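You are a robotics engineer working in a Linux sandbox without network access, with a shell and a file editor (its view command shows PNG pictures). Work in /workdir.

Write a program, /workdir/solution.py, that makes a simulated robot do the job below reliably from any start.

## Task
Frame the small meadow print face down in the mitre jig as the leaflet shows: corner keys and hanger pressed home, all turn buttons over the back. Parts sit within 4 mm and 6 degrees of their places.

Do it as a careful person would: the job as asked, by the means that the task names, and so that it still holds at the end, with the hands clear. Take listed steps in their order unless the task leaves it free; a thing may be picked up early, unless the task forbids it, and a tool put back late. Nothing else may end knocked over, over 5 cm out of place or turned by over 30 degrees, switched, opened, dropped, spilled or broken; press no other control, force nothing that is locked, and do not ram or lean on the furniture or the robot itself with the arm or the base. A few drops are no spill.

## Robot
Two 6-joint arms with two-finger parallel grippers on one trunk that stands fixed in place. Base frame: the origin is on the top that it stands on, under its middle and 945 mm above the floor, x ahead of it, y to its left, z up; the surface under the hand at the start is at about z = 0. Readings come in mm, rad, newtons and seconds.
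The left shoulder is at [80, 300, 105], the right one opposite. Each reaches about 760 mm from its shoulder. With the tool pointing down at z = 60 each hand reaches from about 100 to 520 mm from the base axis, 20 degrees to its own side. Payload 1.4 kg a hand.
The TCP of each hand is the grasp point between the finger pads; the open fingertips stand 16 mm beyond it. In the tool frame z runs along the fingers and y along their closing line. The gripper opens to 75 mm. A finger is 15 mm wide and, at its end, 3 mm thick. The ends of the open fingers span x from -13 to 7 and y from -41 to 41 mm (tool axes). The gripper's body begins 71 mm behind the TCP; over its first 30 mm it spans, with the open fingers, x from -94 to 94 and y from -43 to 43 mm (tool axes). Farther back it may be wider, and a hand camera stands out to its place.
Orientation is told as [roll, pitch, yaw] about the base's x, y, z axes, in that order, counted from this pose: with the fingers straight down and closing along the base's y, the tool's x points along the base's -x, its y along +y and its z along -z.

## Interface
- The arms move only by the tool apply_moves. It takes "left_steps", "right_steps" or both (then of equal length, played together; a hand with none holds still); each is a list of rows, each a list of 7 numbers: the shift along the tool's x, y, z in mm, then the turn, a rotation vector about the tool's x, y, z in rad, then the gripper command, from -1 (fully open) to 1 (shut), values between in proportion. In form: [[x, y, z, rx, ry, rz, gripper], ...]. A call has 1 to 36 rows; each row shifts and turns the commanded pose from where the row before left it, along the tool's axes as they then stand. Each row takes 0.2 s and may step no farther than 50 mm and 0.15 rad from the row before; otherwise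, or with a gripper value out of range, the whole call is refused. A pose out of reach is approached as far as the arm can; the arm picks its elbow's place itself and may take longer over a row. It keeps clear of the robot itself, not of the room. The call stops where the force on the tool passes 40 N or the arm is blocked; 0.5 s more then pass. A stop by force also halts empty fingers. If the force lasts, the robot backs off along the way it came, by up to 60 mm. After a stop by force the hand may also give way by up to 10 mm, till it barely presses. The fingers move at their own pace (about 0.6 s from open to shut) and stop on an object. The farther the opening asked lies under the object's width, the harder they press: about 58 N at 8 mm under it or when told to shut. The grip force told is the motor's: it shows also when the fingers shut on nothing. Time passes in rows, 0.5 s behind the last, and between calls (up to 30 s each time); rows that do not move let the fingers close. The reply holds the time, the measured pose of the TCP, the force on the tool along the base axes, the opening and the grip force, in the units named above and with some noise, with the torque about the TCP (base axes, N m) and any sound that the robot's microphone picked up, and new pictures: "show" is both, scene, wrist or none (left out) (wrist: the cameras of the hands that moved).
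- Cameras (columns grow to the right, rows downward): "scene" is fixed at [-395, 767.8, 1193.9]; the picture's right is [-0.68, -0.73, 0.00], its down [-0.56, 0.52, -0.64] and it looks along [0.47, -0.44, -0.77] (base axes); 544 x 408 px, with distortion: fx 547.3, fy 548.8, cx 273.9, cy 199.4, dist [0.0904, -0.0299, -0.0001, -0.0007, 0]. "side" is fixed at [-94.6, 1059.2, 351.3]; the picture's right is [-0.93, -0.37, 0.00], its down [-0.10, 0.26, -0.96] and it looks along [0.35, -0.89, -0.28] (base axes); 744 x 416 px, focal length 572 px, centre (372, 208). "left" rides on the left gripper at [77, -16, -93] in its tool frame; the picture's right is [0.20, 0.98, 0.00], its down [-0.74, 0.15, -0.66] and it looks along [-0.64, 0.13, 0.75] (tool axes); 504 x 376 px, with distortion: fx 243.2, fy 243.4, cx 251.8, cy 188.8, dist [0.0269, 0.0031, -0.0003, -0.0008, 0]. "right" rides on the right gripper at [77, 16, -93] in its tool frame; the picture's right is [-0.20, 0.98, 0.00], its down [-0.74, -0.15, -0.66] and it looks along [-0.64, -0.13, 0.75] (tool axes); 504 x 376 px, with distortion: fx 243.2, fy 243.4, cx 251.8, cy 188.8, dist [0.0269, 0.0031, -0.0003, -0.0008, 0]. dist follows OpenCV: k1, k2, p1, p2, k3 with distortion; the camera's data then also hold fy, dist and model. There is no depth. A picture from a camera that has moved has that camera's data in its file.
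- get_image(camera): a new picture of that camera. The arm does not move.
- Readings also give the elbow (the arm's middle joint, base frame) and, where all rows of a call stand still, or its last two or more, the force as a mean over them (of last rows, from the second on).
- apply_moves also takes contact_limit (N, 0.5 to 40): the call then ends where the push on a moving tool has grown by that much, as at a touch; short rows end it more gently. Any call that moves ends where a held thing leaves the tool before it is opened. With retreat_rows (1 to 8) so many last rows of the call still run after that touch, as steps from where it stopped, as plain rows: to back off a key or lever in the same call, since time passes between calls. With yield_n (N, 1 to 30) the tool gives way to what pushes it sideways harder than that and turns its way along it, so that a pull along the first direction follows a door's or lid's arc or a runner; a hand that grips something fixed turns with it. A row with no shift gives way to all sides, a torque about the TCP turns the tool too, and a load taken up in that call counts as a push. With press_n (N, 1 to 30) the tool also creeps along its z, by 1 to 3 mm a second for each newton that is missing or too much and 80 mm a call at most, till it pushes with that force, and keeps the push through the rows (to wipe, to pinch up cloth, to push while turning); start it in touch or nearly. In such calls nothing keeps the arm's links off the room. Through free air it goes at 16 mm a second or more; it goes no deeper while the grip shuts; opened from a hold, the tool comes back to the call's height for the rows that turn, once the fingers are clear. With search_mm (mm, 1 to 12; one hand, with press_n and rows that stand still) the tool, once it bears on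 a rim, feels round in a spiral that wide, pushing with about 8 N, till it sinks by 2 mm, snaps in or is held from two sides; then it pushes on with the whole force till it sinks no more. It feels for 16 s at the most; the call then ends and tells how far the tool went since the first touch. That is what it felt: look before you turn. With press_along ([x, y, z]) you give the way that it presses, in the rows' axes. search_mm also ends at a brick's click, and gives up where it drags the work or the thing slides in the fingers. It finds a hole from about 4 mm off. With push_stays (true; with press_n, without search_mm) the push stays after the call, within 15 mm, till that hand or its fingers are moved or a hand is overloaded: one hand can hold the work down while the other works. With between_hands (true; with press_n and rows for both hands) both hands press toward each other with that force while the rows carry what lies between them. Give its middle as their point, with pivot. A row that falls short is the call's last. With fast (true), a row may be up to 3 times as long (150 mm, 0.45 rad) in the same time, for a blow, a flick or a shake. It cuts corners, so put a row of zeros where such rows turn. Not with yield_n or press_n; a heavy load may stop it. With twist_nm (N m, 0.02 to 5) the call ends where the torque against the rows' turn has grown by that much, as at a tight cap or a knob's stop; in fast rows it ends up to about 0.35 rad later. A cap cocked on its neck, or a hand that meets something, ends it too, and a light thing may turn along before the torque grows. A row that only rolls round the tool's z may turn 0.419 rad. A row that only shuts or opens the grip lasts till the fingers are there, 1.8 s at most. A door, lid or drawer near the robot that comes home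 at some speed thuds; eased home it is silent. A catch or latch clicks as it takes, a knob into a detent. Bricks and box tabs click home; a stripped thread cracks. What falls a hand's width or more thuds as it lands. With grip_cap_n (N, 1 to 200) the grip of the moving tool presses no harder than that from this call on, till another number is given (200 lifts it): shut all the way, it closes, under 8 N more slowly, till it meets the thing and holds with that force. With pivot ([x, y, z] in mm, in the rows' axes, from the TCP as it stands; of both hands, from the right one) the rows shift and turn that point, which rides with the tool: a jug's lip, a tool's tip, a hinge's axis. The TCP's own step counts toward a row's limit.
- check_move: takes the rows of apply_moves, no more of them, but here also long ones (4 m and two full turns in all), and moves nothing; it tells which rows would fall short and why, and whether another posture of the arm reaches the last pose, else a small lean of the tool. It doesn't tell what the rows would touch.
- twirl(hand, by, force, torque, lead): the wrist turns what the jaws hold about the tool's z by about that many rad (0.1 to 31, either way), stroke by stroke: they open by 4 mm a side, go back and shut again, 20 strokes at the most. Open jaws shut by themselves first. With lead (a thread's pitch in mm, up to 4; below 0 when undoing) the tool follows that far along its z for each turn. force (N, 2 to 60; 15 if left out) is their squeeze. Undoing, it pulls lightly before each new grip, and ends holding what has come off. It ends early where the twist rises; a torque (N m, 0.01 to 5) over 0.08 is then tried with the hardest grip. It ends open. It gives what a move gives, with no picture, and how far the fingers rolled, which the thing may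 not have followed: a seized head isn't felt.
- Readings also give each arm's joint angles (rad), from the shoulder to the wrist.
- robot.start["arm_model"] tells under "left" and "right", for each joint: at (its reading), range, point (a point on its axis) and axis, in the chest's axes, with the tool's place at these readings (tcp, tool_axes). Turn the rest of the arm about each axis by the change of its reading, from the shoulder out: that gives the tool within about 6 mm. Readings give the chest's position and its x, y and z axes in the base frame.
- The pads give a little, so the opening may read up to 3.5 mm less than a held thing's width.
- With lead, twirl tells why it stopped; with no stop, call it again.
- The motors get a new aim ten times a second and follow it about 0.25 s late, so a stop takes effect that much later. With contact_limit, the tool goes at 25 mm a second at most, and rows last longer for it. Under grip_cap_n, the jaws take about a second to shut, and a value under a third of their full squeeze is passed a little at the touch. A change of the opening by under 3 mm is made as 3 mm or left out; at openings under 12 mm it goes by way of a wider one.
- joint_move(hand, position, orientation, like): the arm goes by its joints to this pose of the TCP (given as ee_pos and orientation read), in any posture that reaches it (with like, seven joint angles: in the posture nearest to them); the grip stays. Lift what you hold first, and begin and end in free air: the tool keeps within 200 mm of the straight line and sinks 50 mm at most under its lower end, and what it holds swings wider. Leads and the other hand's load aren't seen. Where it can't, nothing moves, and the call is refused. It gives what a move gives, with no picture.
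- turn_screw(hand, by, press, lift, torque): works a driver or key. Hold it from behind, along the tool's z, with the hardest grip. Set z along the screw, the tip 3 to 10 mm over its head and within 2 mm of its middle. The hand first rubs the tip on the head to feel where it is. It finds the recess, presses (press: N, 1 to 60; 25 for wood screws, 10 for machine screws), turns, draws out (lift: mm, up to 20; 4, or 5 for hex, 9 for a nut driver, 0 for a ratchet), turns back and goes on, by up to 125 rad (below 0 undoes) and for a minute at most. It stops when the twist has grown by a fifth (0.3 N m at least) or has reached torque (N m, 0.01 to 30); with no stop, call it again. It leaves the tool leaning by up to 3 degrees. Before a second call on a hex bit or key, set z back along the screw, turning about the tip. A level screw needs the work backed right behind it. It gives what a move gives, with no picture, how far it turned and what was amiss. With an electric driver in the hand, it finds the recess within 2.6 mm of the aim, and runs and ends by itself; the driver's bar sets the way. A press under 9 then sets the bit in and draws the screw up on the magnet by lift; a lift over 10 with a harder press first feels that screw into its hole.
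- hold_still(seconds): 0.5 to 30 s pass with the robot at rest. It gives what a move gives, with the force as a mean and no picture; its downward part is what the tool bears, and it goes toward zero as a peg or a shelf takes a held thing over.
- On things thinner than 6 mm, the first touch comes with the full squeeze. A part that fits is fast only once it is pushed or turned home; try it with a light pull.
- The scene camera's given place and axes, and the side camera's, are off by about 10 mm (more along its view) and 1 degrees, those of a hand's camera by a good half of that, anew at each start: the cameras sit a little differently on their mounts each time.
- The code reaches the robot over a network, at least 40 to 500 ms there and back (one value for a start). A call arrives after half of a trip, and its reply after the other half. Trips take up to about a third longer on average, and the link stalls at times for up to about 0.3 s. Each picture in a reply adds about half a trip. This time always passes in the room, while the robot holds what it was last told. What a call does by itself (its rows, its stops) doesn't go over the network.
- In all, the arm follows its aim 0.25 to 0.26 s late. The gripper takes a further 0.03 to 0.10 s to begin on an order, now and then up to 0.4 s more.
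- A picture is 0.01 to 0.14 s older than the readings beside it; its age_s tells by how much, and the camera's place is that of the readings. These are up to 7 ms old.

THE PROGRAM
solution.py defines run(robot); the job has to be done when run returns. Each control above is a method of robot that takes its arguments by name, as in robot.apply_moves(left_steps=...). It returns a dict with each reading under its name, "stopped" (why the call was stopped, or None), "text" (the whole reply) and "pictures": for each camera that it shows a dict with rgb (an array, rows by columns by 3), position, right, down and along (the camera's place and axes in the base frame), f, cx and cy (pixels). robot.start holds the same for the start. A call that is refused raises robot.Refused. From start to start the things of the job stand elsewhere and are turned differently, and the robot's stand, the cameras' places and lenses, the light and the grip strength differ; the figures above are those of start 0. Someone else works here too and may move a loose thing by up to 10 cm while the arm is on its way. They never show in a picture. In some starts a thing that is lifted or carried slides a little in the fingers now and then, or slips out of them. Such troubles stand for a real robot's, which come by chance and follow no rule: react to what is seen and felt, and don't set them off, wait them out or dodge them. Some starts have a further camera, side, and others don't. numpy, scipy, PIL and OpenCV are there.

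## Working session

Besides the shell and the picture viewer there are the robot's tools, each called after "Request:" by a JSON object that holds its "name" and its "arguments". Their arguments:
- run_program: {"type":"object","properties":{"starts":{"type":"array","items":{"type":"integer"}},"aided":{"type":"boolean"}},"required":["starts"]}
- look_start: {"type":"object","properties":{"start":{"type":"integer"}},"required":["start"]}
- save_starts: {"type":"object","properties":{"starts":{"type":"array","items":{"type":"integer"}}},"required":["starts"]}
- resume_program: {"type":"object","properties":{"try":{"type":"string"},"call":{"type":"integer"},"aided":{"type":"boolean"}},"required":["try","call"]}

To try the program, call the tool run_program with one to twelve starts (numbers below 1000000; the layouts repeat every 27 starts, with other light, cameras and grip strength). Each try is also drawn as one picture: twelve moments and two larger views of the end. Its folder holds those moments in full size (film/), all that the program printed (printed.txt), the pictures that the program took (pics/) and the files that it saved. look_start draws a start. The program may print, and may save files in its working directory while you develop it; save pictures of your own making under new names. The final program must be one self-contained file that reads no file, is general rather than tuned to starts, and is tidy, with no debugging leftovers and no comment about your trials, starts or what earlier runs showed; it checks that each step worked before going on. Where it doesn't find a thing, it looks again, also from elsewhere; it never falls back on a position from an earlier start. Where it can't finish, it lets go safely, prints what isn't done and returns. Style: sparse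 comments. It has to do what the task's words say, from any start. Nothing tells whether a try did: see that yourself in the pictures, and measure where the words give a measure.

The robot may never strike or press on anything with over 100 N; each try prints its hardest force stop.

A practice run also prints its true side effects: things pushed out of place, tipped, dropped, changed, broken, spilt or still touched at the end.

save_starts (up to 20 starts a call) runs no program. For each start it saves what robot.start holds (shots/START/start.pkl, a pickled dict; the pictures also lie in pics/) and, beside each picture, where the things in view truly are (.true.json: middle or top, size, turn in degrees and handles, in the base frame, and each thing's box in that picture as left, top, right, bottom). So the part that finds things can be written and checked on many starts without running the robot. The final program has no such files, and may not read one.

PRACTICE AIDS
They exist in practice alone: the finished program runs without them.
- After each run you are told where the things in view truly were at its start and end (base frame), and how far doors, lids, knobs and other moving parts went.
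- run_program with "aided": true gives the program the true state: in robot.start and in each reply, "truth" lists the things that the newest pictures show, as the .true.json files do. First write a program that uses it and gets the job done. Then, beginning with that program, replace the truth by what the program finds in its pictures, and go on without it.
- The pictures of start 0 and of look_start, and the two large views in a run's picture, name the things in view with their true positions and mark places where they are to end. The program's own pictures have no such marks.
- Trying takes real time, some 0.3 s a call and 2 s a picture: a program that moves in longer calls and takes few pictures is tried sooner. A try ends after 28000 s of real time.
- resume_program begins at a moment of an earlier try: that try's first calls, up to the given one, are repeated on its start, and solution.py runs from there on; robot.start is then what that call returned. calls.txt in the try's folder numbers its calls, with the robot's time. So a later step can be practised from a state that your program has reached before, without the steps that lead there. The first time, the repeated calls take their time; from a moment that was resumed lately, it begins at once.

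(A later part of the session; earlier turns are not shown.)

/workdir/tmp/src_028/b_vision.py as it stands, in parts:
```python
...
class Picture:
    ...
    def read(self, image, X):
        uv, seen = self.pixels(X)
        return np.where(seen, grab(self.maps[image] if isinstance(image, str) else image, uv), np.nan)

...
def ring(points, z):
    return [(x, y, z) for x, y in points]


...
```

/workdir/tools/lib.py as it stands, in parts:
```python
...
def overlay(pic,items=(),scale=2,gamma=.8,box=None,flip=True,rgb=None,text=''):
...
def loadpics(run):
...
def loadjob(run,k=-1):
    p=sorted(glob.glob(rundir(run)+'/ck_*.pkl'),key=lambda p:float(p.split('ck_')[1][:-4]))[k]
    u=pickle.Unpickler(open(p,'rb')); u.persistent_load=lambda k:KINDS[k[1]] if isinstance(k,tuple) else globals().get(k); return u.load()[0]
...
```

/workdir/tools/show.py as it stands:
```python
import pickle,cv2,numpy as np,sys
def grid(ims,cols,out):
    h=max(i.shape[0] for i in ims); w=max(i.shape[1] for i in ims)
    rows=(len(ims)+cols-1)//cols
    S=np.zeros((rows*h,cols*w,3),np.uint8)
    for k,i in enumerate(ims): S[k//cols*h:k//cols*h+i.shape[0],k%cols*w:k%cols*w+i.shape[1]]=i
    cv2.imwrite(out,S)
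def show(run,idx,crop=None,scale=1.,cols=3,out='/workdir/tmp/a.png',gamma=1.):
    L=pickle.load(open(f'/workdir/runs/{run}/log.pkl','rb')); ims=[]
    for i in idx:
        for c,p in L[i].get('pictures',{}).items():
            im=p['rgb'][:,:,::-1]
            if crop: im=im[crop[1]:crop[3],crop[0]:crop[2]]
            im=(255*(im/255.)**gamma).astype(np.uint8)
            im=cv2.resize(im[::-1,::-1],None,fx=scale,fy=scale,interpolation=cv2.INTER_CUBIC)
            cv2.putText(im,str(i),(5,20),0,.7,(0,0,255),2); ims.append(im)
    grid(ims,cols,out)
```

View /workdir/tmp/a.png

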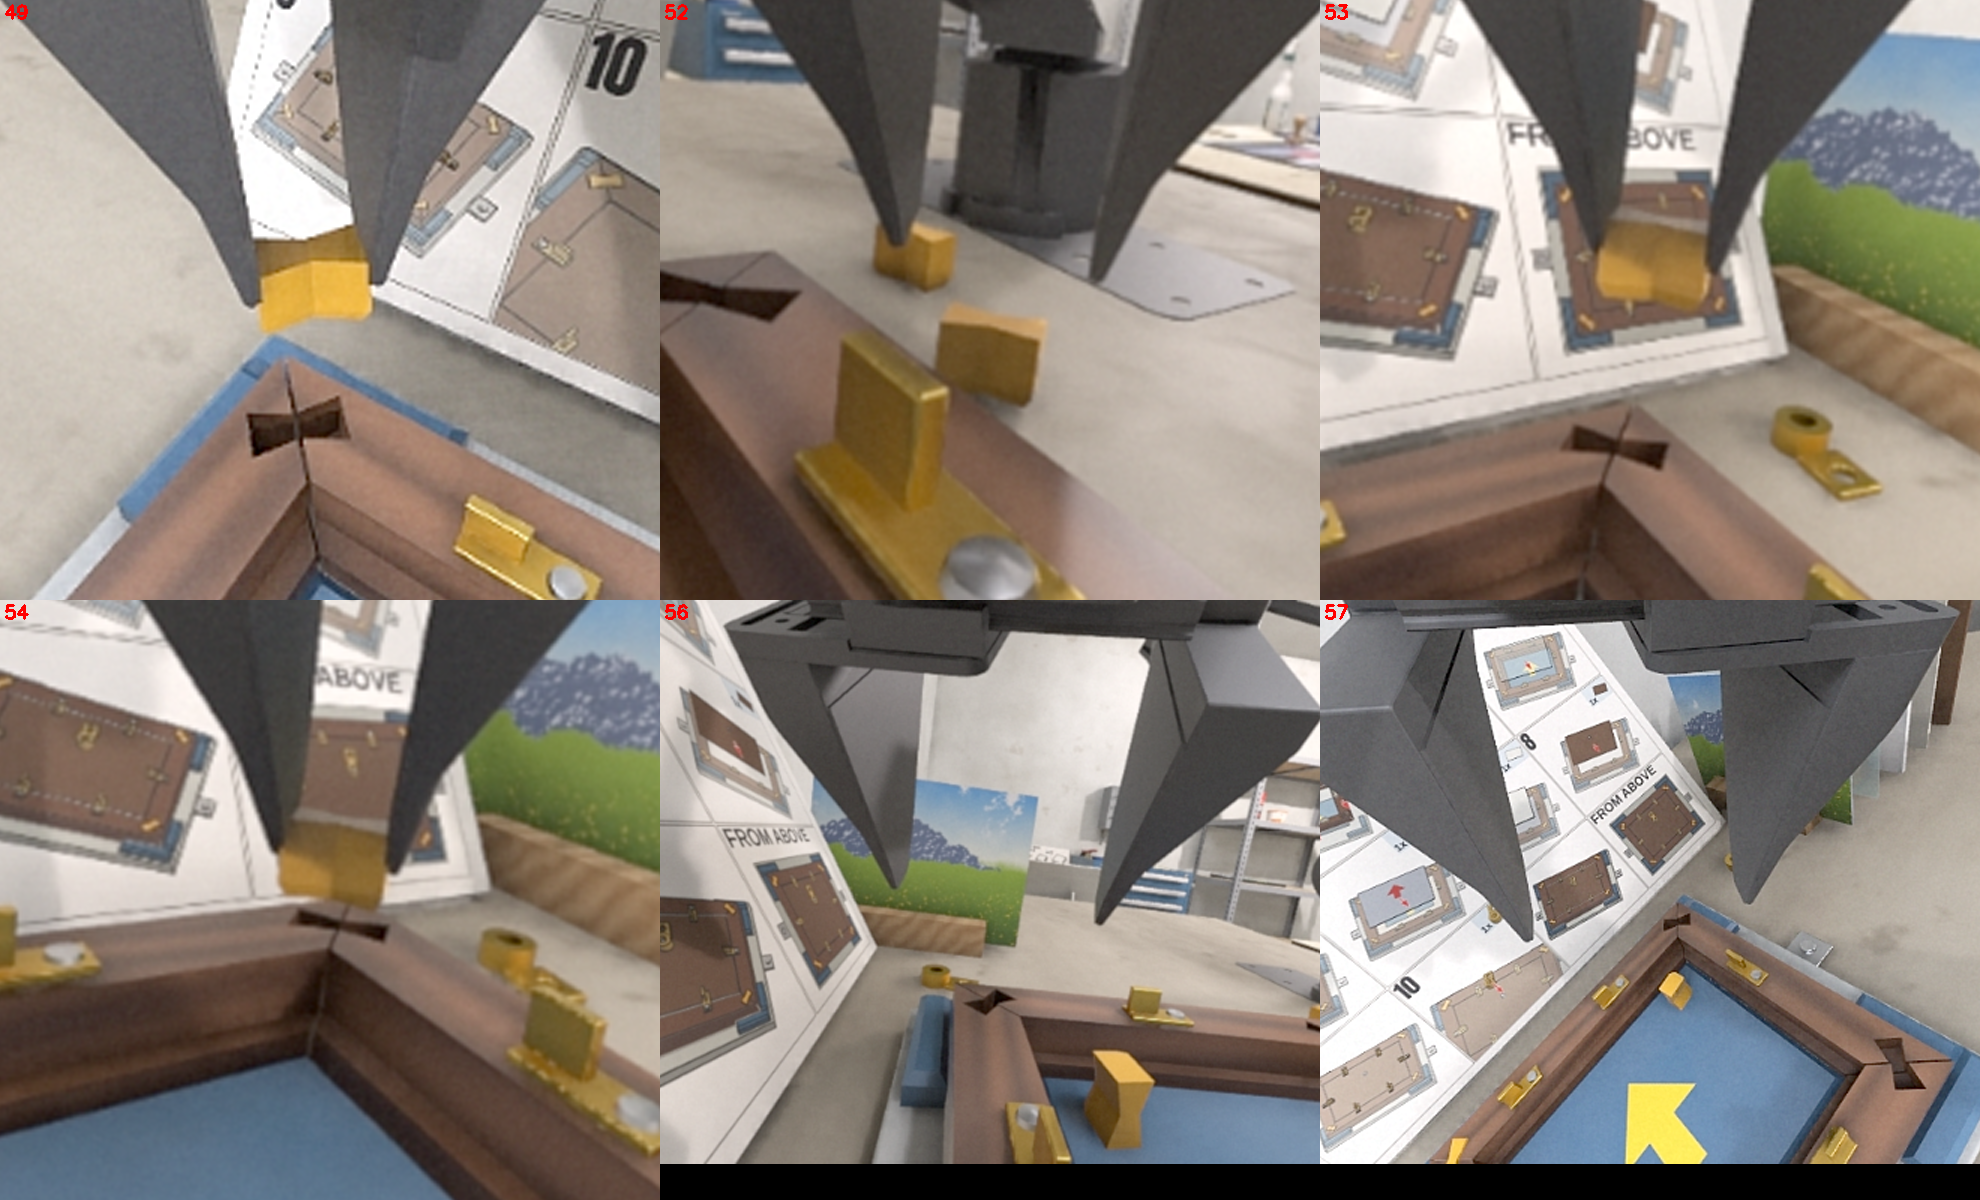

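```bash
cd /workdir && echo "== 6"; sed -n '/CHECKPOINT lay_mould/,/leaving/p' runs/029_start6/log.txt | grep -v -E "anchor|push|offset|dip |slot" | uniq | cut -c1-150; echo "== 11"; sed -n '/CHECKPOINT lay_mould/,/leaving/p' runs/029_start11/log.txt | grep -v -E "anchor|push|offset|dip |slot" | uniq | cut -c1-250;  echo "== 1"; grep -E "draw|racked" runs/029_start1/log.txt
```

```text
== 6
[277 p48] CHECKPOINT lay_mouldings t 591.3
[280 p49] patch [ 308.64 -275.39    7.  ]
[287 p51] patch [ 449.7  -552.06    7.  ]
[290 p52] plan key [ 395.09 -583.56    0.  ] 5.05 right 6 [374.89  15.12  28.  ] 134.86 True
[293 p53] refit 1.0 36 [ 0.83 -0.94  0.09 -0.19  0.04  0.81]
[296 p54] refit 1.0 44 [ 0.24  0.05  0.15 -0.22  0.01 -0.37]
[301 p54] grip 18.8 [ 0.42  0.12  0.67  0.11 -0.1  -0.36]
[307 p55] hold 1.0 20 [-0.28  0.01 -0.04 -0.    0.02 -0.  ]
[311 p56] hold 1.0 20 [-0.08 -0.02 -0.03 -0.01  0.01 -0.  ]
[314 p56] dipped [0.54 0.51 0.  ] -1.29 [ 0.08 14.9  -1.6  -1.41 -1.15  1.93] [-1.6 -0.8  0.1]
[319 p56] tips [ 0.06 -0.78 -2.15  0.02  0.11  0.09] [1.1 0.5 0.3]
[323 p56] ODD apply_moves {} {'heard': 'snap'}
[326 p56] plan key [ 447.68 -549.7     0.  ] 5.81 right 0 [ 374.41 -185.07   28.  ] -135.14 True
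[330 p57] refit 1.0 43 [ 0.74 -0.01  0.38 -0.03 -0.04  0.96]
[333 p58] refit 0.95 36 [-0.26 -0.49  0.26  0.04 -0.07 -0.14]
[336 p58] grip 18.8 [ 0.46 -0.46  0.78  0.11  0.09 -0.04]
[342 p59] hold 1.0 18 [-1.19  0.01 -0.   -0.01  0.02 -0.01]
[346 p60] hold 1.0 18 [-0.12  0.02 -0.04 -0.01  0.03 -0.02]
[351 p60] dipped [-0.28 -0.32  0.  ] -2.23 [ 1.1  21.35  1.92 -1.64 -0.46 -0.54] [-2.   0.5  1.3]
[356 p60] tips [ 0.41 -0.59 -2.91 -0.01  0.02  0.06] [-0.3 -0.3  0.9]
[361 p60] ODD apply_moves {} {'heard': 'snap'}
[364 p60] plan key [ 308.56 -275.14    0.  ] 8.65 right 7 [225.69  15.48  28.  ] -135.14 True
[367 p61] refit 0.95 42 [ 1.45  0.11  0.08 -0.13 -0.07 -1.66]
[370 p62] refit 1.0 47 [-0.17 -0.87 -0.39 -0.08 -0.02 -0.81]
[377 p62] TROUBLE the key was missed
[380 p63] plan key [ 309.69 -274.74    0.  ] 10.56 right 8 [225.69  15.48  28.  ] -135.14 True
[383 p64] refit 1.0 52 [-0.06  0.41 -0.19 -0.12 -0.02 -2.21]
[386 p65] refit 1.0 52 [ 0.24 -0.4  -0.42 -0.04  0.06 -0.12]
[390 p65] grip 18.6 [ 0.65 -1.36  0.44  0.17  0.11 -0.3 ]
[394 p66] hold 1.0 23 [-2.69 -0.01  0.27 -0.    0.01 -0.01]
[397 p67] hold 1.0 23 [ 0.01 -0.03  0.06 -0.01  0.   -0.  ]
[399 p67] dipped [-0.26 -0.03 -0.  ] -0.43 [-1.58 13.43  2.49 -2.98  0.1  -0.26] [-1.  -1.5  3.6]
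[406 p67] tips [-0.36  0.44 -2.38  0.02  0.04  0.31] [-0.4 -0.7  2.5]
[414 p67] ODD apply_moves {} {'heard': 'snap'}
[417 p67] plan key [ 375.72 -232.04    0.  ] 17.0 right 7 [ 225.21 -184.72   28.  ] 134.86 True
[420 p68] refit 1.0 38 [-0.04 -0.25 -0.11 -0.19 -0.01 -0.06]
[423 p69] refit 0.91 42 [ 0.1   0.18 -0.08 -0.11 -0.01 -0.23]
[427 p69] grip 18.8 [ 1.34 -0.15  0.4  -0.01  0.13 -0.16]
[431 p70] hold 1.0 23 [-0.05 -0.13 -0.18 -0.02  0.01 -0.01]
[435 p71] hold 0.96 22 [ 0.04 -0.06 -0.18 -0.01  0.01 -0.  ]
[438 p71] dipped [0.17 0.25 0.  ] -1.57 [ 1.84 26.64 -0.69 -1.09 -0.71  0.12] [-1.2  0.2  2.3]
[443 p71] tips [ 1.62 -0.01 -1.69 -0.13  0.96  0.38] [ 0.3 -1.   1.6]
[446 p71] ODD apply_moves {} {'right hand out of reach, approached as far as the arm can': "row 1 (row 1: the arm would meet the robot's body; short b
[446 p71] TROUBLE the right arm was stopped: out of reach
[448 p71] TROUBLE no way [('key', array([ 225.45, -185.26,   20.  ]))]
[452 p72] patch [ 222.98 -182.25   41.  ]
[538 p99] leaving
== 11
[214 p40] CHECKPOINT lay_mouldings t 351.8
[217 p41] patch [ 362.71 -381.39    7.  ]
[228 p44] patch [  78.98 -183.23    7.  ]
[233 p45] patch [ 164.52 -380.81    7.  ]
[236 p46] plan key [ 361.29 -381.55    0.  ] 15.18 right 9 [269.88  69.53  17.1 ] 60.08 False
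[239 p47] refit 1.0 32 [ 0.25  0.39  0.3  -0.05  0.02  0.31]
[242 p48] refit 1.0 44 [ 0.3  -0.11  0.08 -0.1   0.03 -0.02]
[245 p48] grip 18.8 [ 0.47 -0.01 -0.04  0.05  0.04 -0.09]
[251 p49] hold 1.0 28 [-0.06 -0.05 -0.05 -0.02  0.03 -0.03]
[255 p49] plan key [271.23  70.74  17.1 ] 3.83 left 5 [374.29 214.77  28.  ] 135.08 True
[259 p50] refit 1.0 43 [ 0.    1.02  0.51 -0.09  0.03 -0.69]
[262 p51] refit 1.0 44 [-0.07  0.07  0.19 -0.22 -0.03  0.48]
[265 p51] grip 18.8 [-0.34 -0.24  0.12 -0.07 -0.03  0.06]
[269 p52] hold 1.0 21 [-0.1   0.08 -0.13  0.02  0.03  0.01]
[272 p53] hold 0.9 19 [-0.15  0.02 -0.08  0.02  0.03  0.02]
[292 p53] dipped [ 0.16 -0.2   0.  ] -1.77 [ 0.79 22.3  -0.38  0.09 -1.49  2.44] [ 0.4 -0.1  2. ]
[297 p53] tips [-0.34 -0.08 -1.69  0.17 -0.16 -0.02] [-0.5  0.4  1.4]
[299 p53] ODD apply_moves {} {'heard': 'snap'}
[302 p53] plan key [ 164.84 -377.62    0.  ] 8.6 right 9 [374.55  14.57  28.  ] -134.92 True
[305 p54] refit 1.0 29 [-0.26  0.81  0.41  0.01  0.01  0.13]
[308 p55] refit 1.0 44 [ 0.1   0.18  0.23 -0.05  0.03  0.11]
[312 p55] grip 18.8 [-0.16  0.14  0.15  0.11  0.27 -0.05]
[319 p56] hold 0.97 28 [-0.34 -0.03  0.01 -0.01 -0.   -0.  ]
[322 p57] hold 1.0 29 [-0.03  0.    0.03  0.   -0.01 -0.  ]
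[329 p57] dipped [0.16 0.46 0.  ] -2.47 [ 1.1  14.41  3.65 -3.89 -0.75  0.27] [-1.9 -3.   1.1]
[334 p57] tips [ 0.24 -0.68 -2.04 -0.01 -0.    0.08] [2.4 4.8 1.7]
[343 p57] ODD apply_moves {} {'heard': 'snap'}
[346 p57] plan key [ 464.86 -377.66    0.  ] 17.87 right 9 [269.88  69.53  17.1 ] 60.08 False
[351 p58] refit 1.0 34 [-0.47  1.02  0.48 -0.02 -0.05 -0.77]
[354 p59] refit 1.0 44 [ 0.44 -0.15  0.49 -0.06  0.04  0.03]
[357 p59] grip 18.8 [ 0.63 -0.34  0.64  0.06  0.12  0.03]
[363 p60] hold 1.0 20 [-0.59  0.    0.02  0.01 -0.    0.01]
[368 p60] plan key [269.5   69.03  17.1 ] 4.93 left 5 [225.09 214.57  28.  ] 45.08 True
[372 p61] refit 0.98 42 [-0.13  1.16  0.56 -0.    0.   -0.07]
[375 p62] refit 1.0 44 [ 0.05 -0.13  0.11 -0.23 -0.   -0.31]
[379 p62] grip 18.8 [-0.29 -0.13 -0.04 -0.03  0.05  0.11]
[383 p63] hold 1.0 23 [ 0.16  0.13 -0.08  0.01  0.03  0.  ]
[386 p64] hold 1.0 21 [-0.24 -0.05 -0.05 -0.01  0.03  0.  ]
[390 p64] dipped [ 0.61 -0.65  0.  ] -4.16 [ 1.02 50.73  0.22 -3.19  0.45 -0.9 ] [-2.7  0.6  0.6]
[395 p64] tips [-0.12 -0.01  0.48  0.14  0.63 -0.02] [0.4 0.7 1.2]
[396 p64] ODD apply_moves {} {'heard': 'snap'}
[399 p64] plan key [  80.03 -182.82    0.  ] 17.01 right 10 [269.88  69.53  17.1 ] -29.92 False
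[402 p65] refit 0.0 0 [0. 0. 0. 0. 0. 0.]
[402 p65] TROUBLE the key is gone
[406 p66] TROUBLE no way [('key', array([  95.83, -261.14,    0.  ]))]
[409 p67] patch [217.1   48.82  41.  ]
[415 p69] TROUBLE no way [('key', array([  97.89, -259.97,    0.  ]))]
[418 p70] TROUBLE no way [('key', array([  95.09, -261.61,    0.  ]))]
[418 p70] leaving
== 1
[420 p70] draw glazing 8 [3, 4, 8, 9, 13, 14]
[423 p71] racked 0.78 98 [ 0.23 -0.24 -0.55 -0.15  0.09  0.04]
[471 p75] draw mount 9 [9, 14]
[474 p76] racked 0.83 163 [-0.28  0.17 -0.66  0.12  0.28 -0.06]
[525 p80] draw print 7 [3, 4, 7, 8, 9, 12, 13, 14]
[528 p81] racked 0.75 100 [-0.01  0.03 -1.26 -0.53  0.67  0.01]
[574 p85] draw foam 8 [4, 8, 9, 13, 14]
[577 p86] racked 0.94 113 [ 0.1  -0.14 -0.61 -0.15  0.28  0.02]
    self.draw(name)
  File "solution.py", line 1727, in draw
    self.draw(name)
  File "solution.py", line 1727, in draw
```

```bash
cd /workdir && cat > tmp/v.py <<'E'
exec(open('tools/lib.py').read())
P=loadpics('029_start13'); job=loadjob('029_start13')
R=np.array(ring([(x,-90.5) for x in range(-65,66,2)],8)+ring([(x,-84.5) for x in range(-59,60,2)],8))
ims=[overlay(P[i],[(R,job.jig)],scale=2.6,text=i,gamma=.6,box=(60,0,440,250)) for i in (80,81,82,83)]
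grid(ims,2,'tmp/a.png')
E
rm -f tmp/a.png; python3 tmp/v.py
```

```text
(no output)
```

View /workdir/tmp/a.png

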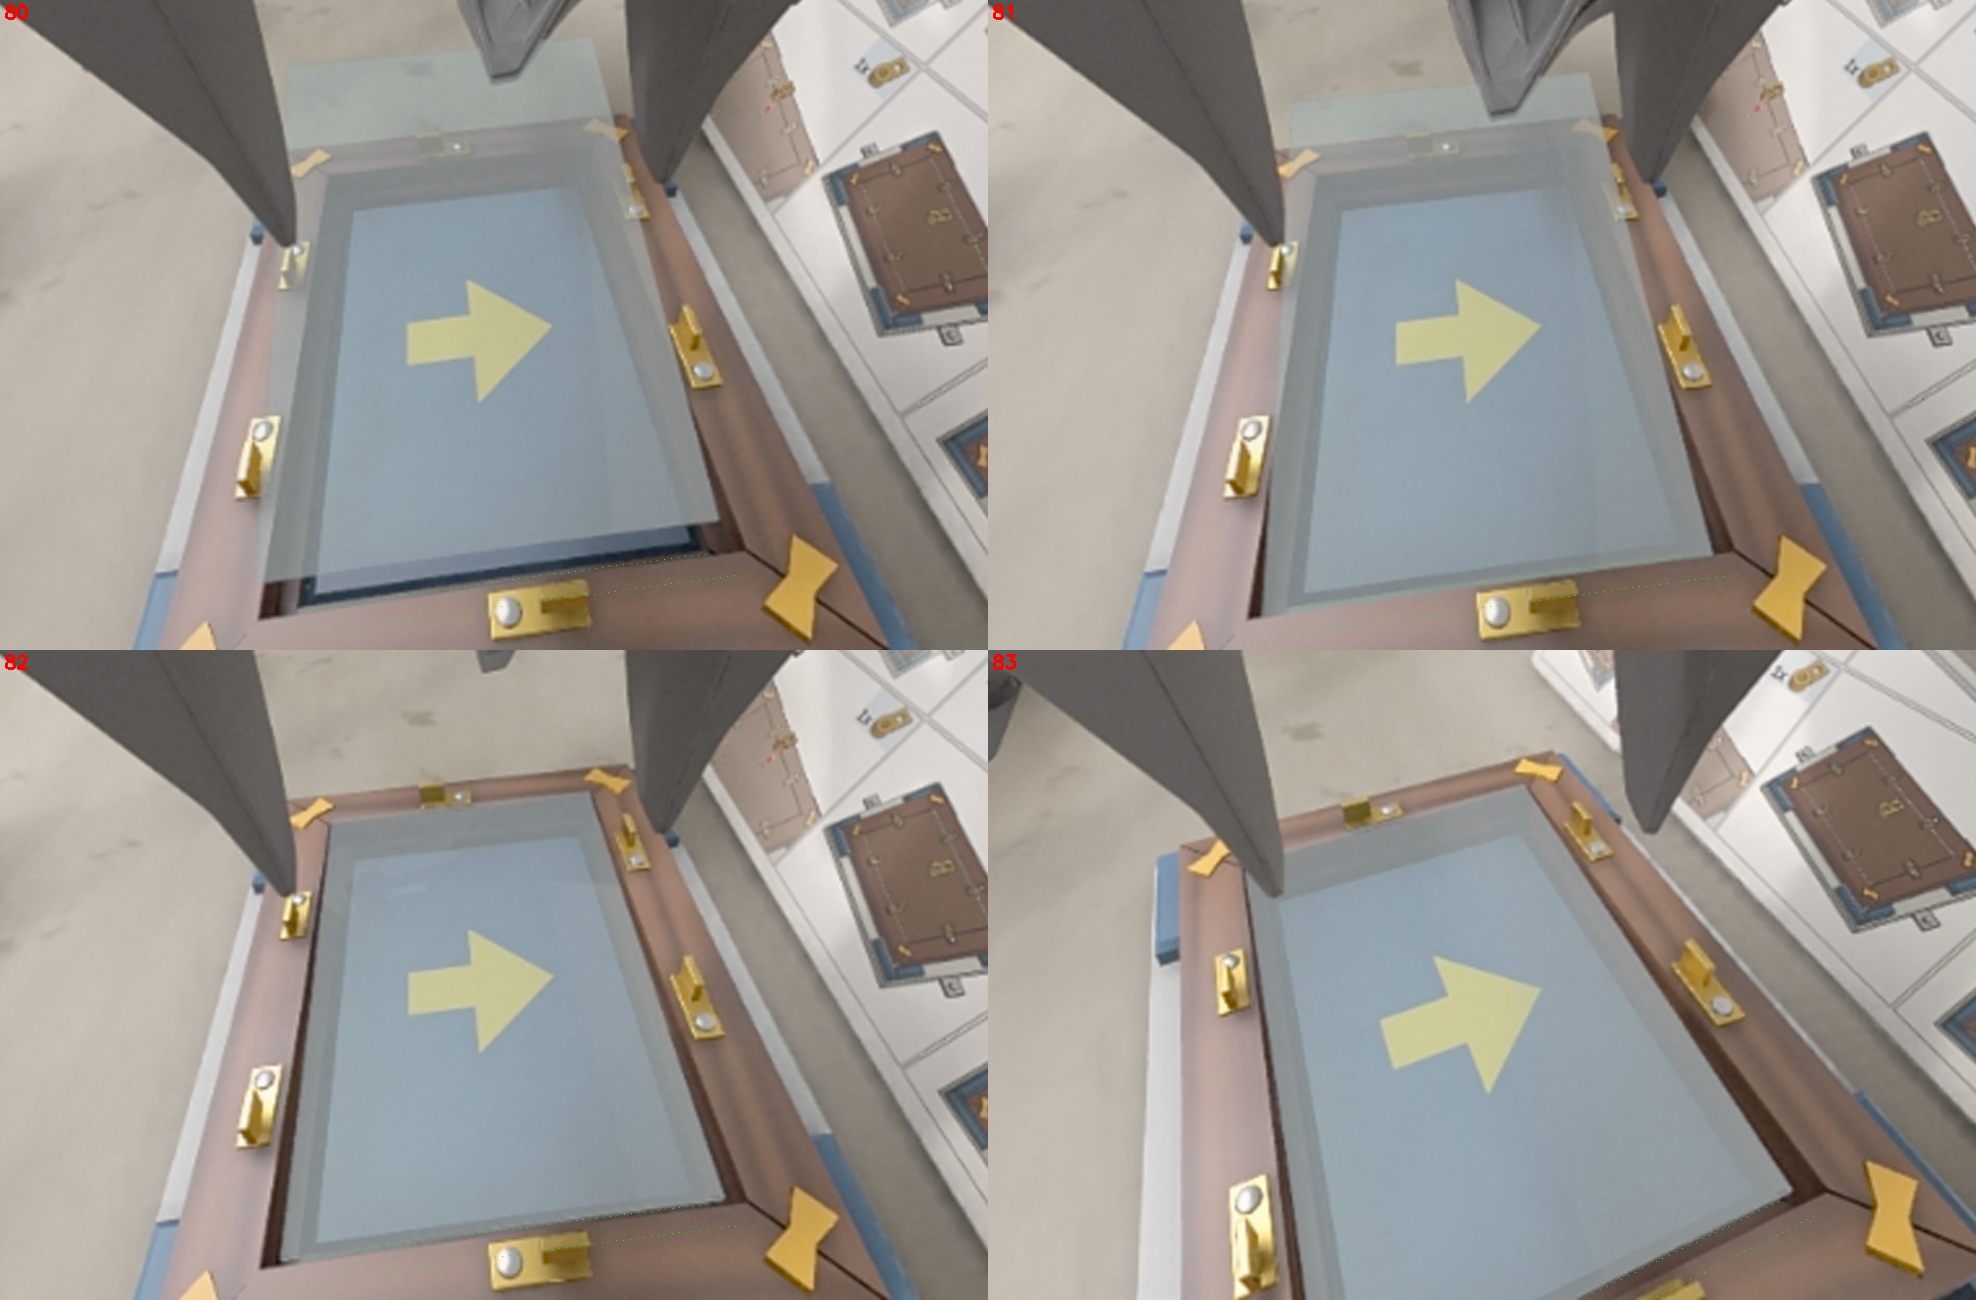

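```bash
cd /workdir && ls && wc -l src/*.py && cat build.sh && cat dev/full.py && cat src/a_geometry.py src/c_kinematics.py
```

```text
__pycache__
build.sh
dev
pics
runs
shots
solution.py
src
start0
tmp
tools
   106 src/a_geometry.py
   300 src/b_vision.py
    98 src/c_kinematics.py
    78 src/d_models.py
   358 src/e_arm.py
   124 src/f_job.py
   174 src/g_things.py
   387 src/h_handling.py
    89 src/i_frame.py
   224 src/j_sheets.py
   117 src/k_finish.py
    56 src/z_dev.py
  2111 total
#!/bin/bash
# build.sh [experiment]
cd /workdir
if [ -n "$1" ]; then cat src/[a-y]_*.py src/z_dev.py "$1" > solution.py; else cat src/[a-y]_*.py > solution.py; fi
python -m py_compile solution.py && wc -l solution.py
def body(job):
    _S['most'] = _S['pics'] + 260
    steps = ['calibrate', 'lay_mouldings', 'set_keys', 'lay_sheets', 'turn_buttons', 'mount_hanger']
    job.done = getattr(job, 'done', [])
    try:
        for name in steps:
            if name in job.done: continue
            getattr(job, name)(); job.done.append(name); checkpoint(job, name)
        print('DONE')
    finally:
        say('leaving'); say(traceback.format_exc())
        for arm in job.arms: job.withdraw(arm)
def run(robot): dev_run(robot, Framer, body)
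"""Frames the small meadow print face down in the mitre jig, as the leaflet shows.

Lengths are in mm, poses are 4 x 4 matrices in the base frame with z = 0 on the bench.
"""
import itertools
from collections import Counter
from contextlib import suppress

import cv2
import numpy as np
from scipy.spatial import ConvexHull
from scipy.spatial.transform import Rotation

# ---------------------------------------------------------------- geometry

norm = np.linalg.norm
rad = np.radians
DOWN = np.diag([-1., 1., -1.])
UP = np.array([0., 0., 1.])


class Failed(Exception):
    """A step did not work."""


def rot(v):
    return cv2.Rodrigues(np.array(v, float))[0]


def rotvec(R):
    return Rotation.from_matrix(R).as_rotvec()


def pose(p=(0, 0, 0), R=np.eye(3)):
    T = np.eye(4)
    T[:3, :3], T[:3, 3] = R, p
    return T


def inv(T):
    return pose(-T[:3, :3].T @ T[:3, 3], T[:3, :3].T)


def app(T, X):
    return np.asarray(X, float) @ T[:3, :3].T + T[:3, 3]


def twist(v):
    return pose(v[:3], rot(v[3:]))


def untwist(T):
    return np.r_[T[:3, 3], rotvec(T[:3, :3])]


def shift(x=0., y=0., z=0.):
    return pose((x, y, z))


def turn(x=0., y=0., z=0.):
    """Turns by these degrees about x, then y, then z."""
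    return pose(R=rot([0, 0, rad(z)]) @ rot([0, rad(y), 0]) @ rot([rad(x), 0, 0]))


def flat(x, y, z=0., yaw=0.):
    return shift(x, y, z) @ turn(z=yaw)


def yaw_of(T):
    return np.degrees(np.arctan2(T[1, 0], T[0, 0]))


def wrap(a, period=360.):
    return (a + period / 2) % period - period / 2


def downward(p, yaw=0., pitch=0., roll=0.):
    """Tool pose with the fingers down; pitch swings them away from the camera's side."""
    return pose(p) @ turn(roll, -pitch, yaw) @ pose(R=DOWN)


def blend(A, B, t):
    return pose(A[:3, 3] + t * (B[:3, 3] - A[:3, 3]), A[:3, :3] @ rot(t * rotvec(A[:3, :3].T @ B[:3, :3])))


def apart(A, B):
    """Distance and angle in degrees between two poses."""
    c = (np.trace(A[:3, :3].T @ B[:3, :3]) - 1) / 2
    return norm(A[:3, 3] - B[:3, 3]), np.degrees(np.arccos(np.clip(c, -1, 1)))


def ramp(x, a, b):
    return np.clip((x - a) / (b - a), 0, 1)


def robust_fit(fun, x, scale, prior, iters=3, weights=1.):
    """Gauss-Newton with Cauchy weights and a prior around zero; gives x, residuals, information."""
    for _ in range(iters):
        r = fun(x)
        J = np.stack([(fun(x + e) - r) / 1e-4 for e in np.eye(len(x)) * 1e-4], 1)
        w = weights / (1 + (r / scale) ** 2)
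        H = J.T @ (J * w[:, None])
        x = x - np.linalg.solve(H + np.diag(1 / prior ** 2), J.T @ (w * r) + x / prior ** 2)
    return x, fun(x), H


# ---------------------------------------------------------------- kinematics

UPPER, FORE, BEND = 264., np.hypot(245, 60), np.arctan2(60, 245)
WRIST_TO_TCP = np.array([44., 0., 166.3])
LOW = np.array([-2.4, -1.45, .5, -1.5, -1.5, -2.03])
HIGH = np.array([2.4, 2., 2.95, 1.5, 1.5, 2.03])


def joints_for(side, T):
    """Joint angles of an ideal arm at a tool pose; None beyond its reach."""
    R = T[:3, :3]
    w = T[:3, 3] - R @ WRIST_TO_TCP - [60, 300 * side, 105]
    azimuth = np.arctan2(w[1], w[0])
    R = rot([0, 0, -azimuth]) @ R
    swing, pitch = np.arcsin(np.clip(R[1, 2], -1, 1)), np.arctan2(R[0, 2], -R[2, 2])
    M = (rot([0, -pitch, 0]) @ rot([swing, 0, 0]) @ DOWN).T @ R
    r, h = np.hypot(w[0], w[1]) - 20 - 74 * np.sin(pitch), w[2] + 74 * np.cos(pitch)
    c = (UPPER ** 2 + r * r + h * h - FORE ** 2) / (2 * UPPER * np.hypot(r, h))
    if abs(c) > 1:
        return None
    shoulder = np.arctan2(r, h) - np.arccos(c)
    elbow = np.arctan2(r - UPPER * np.sin(shoulder), h - UPPER * np.cos(shoulder)) + BEND - shoulder
    return np.array([azimuth, shoulder, elbow, np.pi - pitch - shoulder - elbow, swing, np.arctan2(M[1, 0], M[0, 0])])


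def chain(side, q):
    """Tool pose of an ideal arm, and a point on and the direction of each joint's axis."""
    Z = rot([0, 0, q[0]])
    foot, f = np.array([60., 300 * side, 105]), q[1] + q[2] - BEND
    shoulder = foot + Z[:, 0] * 20
    elbow = shoulder + UPPER * (Z[:, 0] * np.sin(q[1]) + UP * np.cos(q[1]))
    wrist = elbow + FORE * (Z[:, 0] * np.sin(f) + UP * np.cos(f))
    B = Z @ rot([0, q[1] + q[2] + q[3] - np.pi, 0])
    centre = wrist - 74 * B[:, 2]
    R = B @ rot([q[4], 0, 0]) @ DOWN @ rot([0, 0, q[5]])
    return (pose(centre + R @ WRIST_TO_TCP, R), np.array([foot, shoulder, elbow, wrist, centre, centre]),
            np.array([UP, Z[:, 1], Z[:, 1], Z[:, 1], B[:, 0], R[:, 2]]))


def gravity(side, q):
    T, P, A = chain(side, q)
    places = np.array([P[0], (P[1] + P[2]) / 2, (P[2] + P[3]) / 2, P[3] + .74 * (P[4] - P[3]) + 30 * A[4], P[4],
                       app(T, (-35, 0, -90))])
    weights = np.triu(np.tile([0, .0144, .0096, .0046, .0039, .0059], (6, 1)))
    lever = weights @ places - weights.sum(1)[:, None] * P
    return lever[:, 0] * A[:, 1] - lever[:, 1] * A[:, 0]


def margin(q):
    return -1. if q is None else min((q - LOW).min(), (HIGH - q).min())


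class Calibration:
    """How the true tool pose follows from the motors: offsets, sag, play, and the arm's and tool's seats."""
    MEAN = np.r_[np.zeros(6), rad([0, .035, .02, .4, .55, 0]), rad([-.14, -.04, -.02, -.03, -.05, -.05]), np.zeros(6),
                 0, 0, .7, 0, 0, 0]
    SPREAD = np.r_[[.05] * 6, rad([.01, .03, .04, .25, .25, .2]), [rad(.03)] * 6,
                   1.5, 1.5, 1.5, .01, .01, 1e-5, .4, .25, .4, .002, .003, .002]

    def __init__(self, side, x=np.zeros(30)):
        self.side, self.x = side, x
        v = self.MEAN + x * self.SPREAD
        self.offset, self.sag, self.play = v[:6], v[6:12], v[12:18]
        self.base, self.tool = pose(R=rot(v[21:24])), twist(v[24:])
        home = downward((400, 300 * side, 125))
        self.base[:3, 3] = home[:3, 3] + v[18:21] - self.pose(joints_for(side, home))[:3, 3]

    def pose(self, q, way=0., load=None):
        load = gravity(self.side, q) if load is None else load
        return self.base @ chain(self.side, q + self.offset + self.sag * load + self.play * way)[0] @ self.tool

    def joints(self, T, way=0.):
        q = joints_for(self.side, inv(self.base) @ T @ inv(self.tool))
        if q is not None:
            q = q - self.offset - self.play * way
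            return q - self.sag * gravity(self.side, q)


def fit_calibration(views, jig, x):
    """Both arms' calibrations and the jig's pose; a view is (side, joints, way, jig in the tool's frame)."""
    loads = [gravity(side, q) for side, q, *_ in views]

    def unpack(x):
        return {1: Calibration(1, x[3:33]), -1: Calibration(-1, x[33:])}, jig @ flat(x[0] * 40, x[1] * 40, 0, x[2] * 8)

    def errors(x):
        arms, J = unpack(x)
        out = []
        for (side, q, way, seen), load in zip(views, loads):
            E = inv(J) @ arms[side].pose(q, way, load) @ seen
            out += [E[:3, 3] / .3, (E - E.T)[[2, 0, 1], [1, 2, 0]] / rad(.16)]
        return np.concatenate(out)

    x = robust_fit(errors, x, 1e3, np.ones(63), 1)[0]
    x = robust_fit(errors, x, 4., np.ones(63), 2)[0]
    return x, *unpack(x)
```

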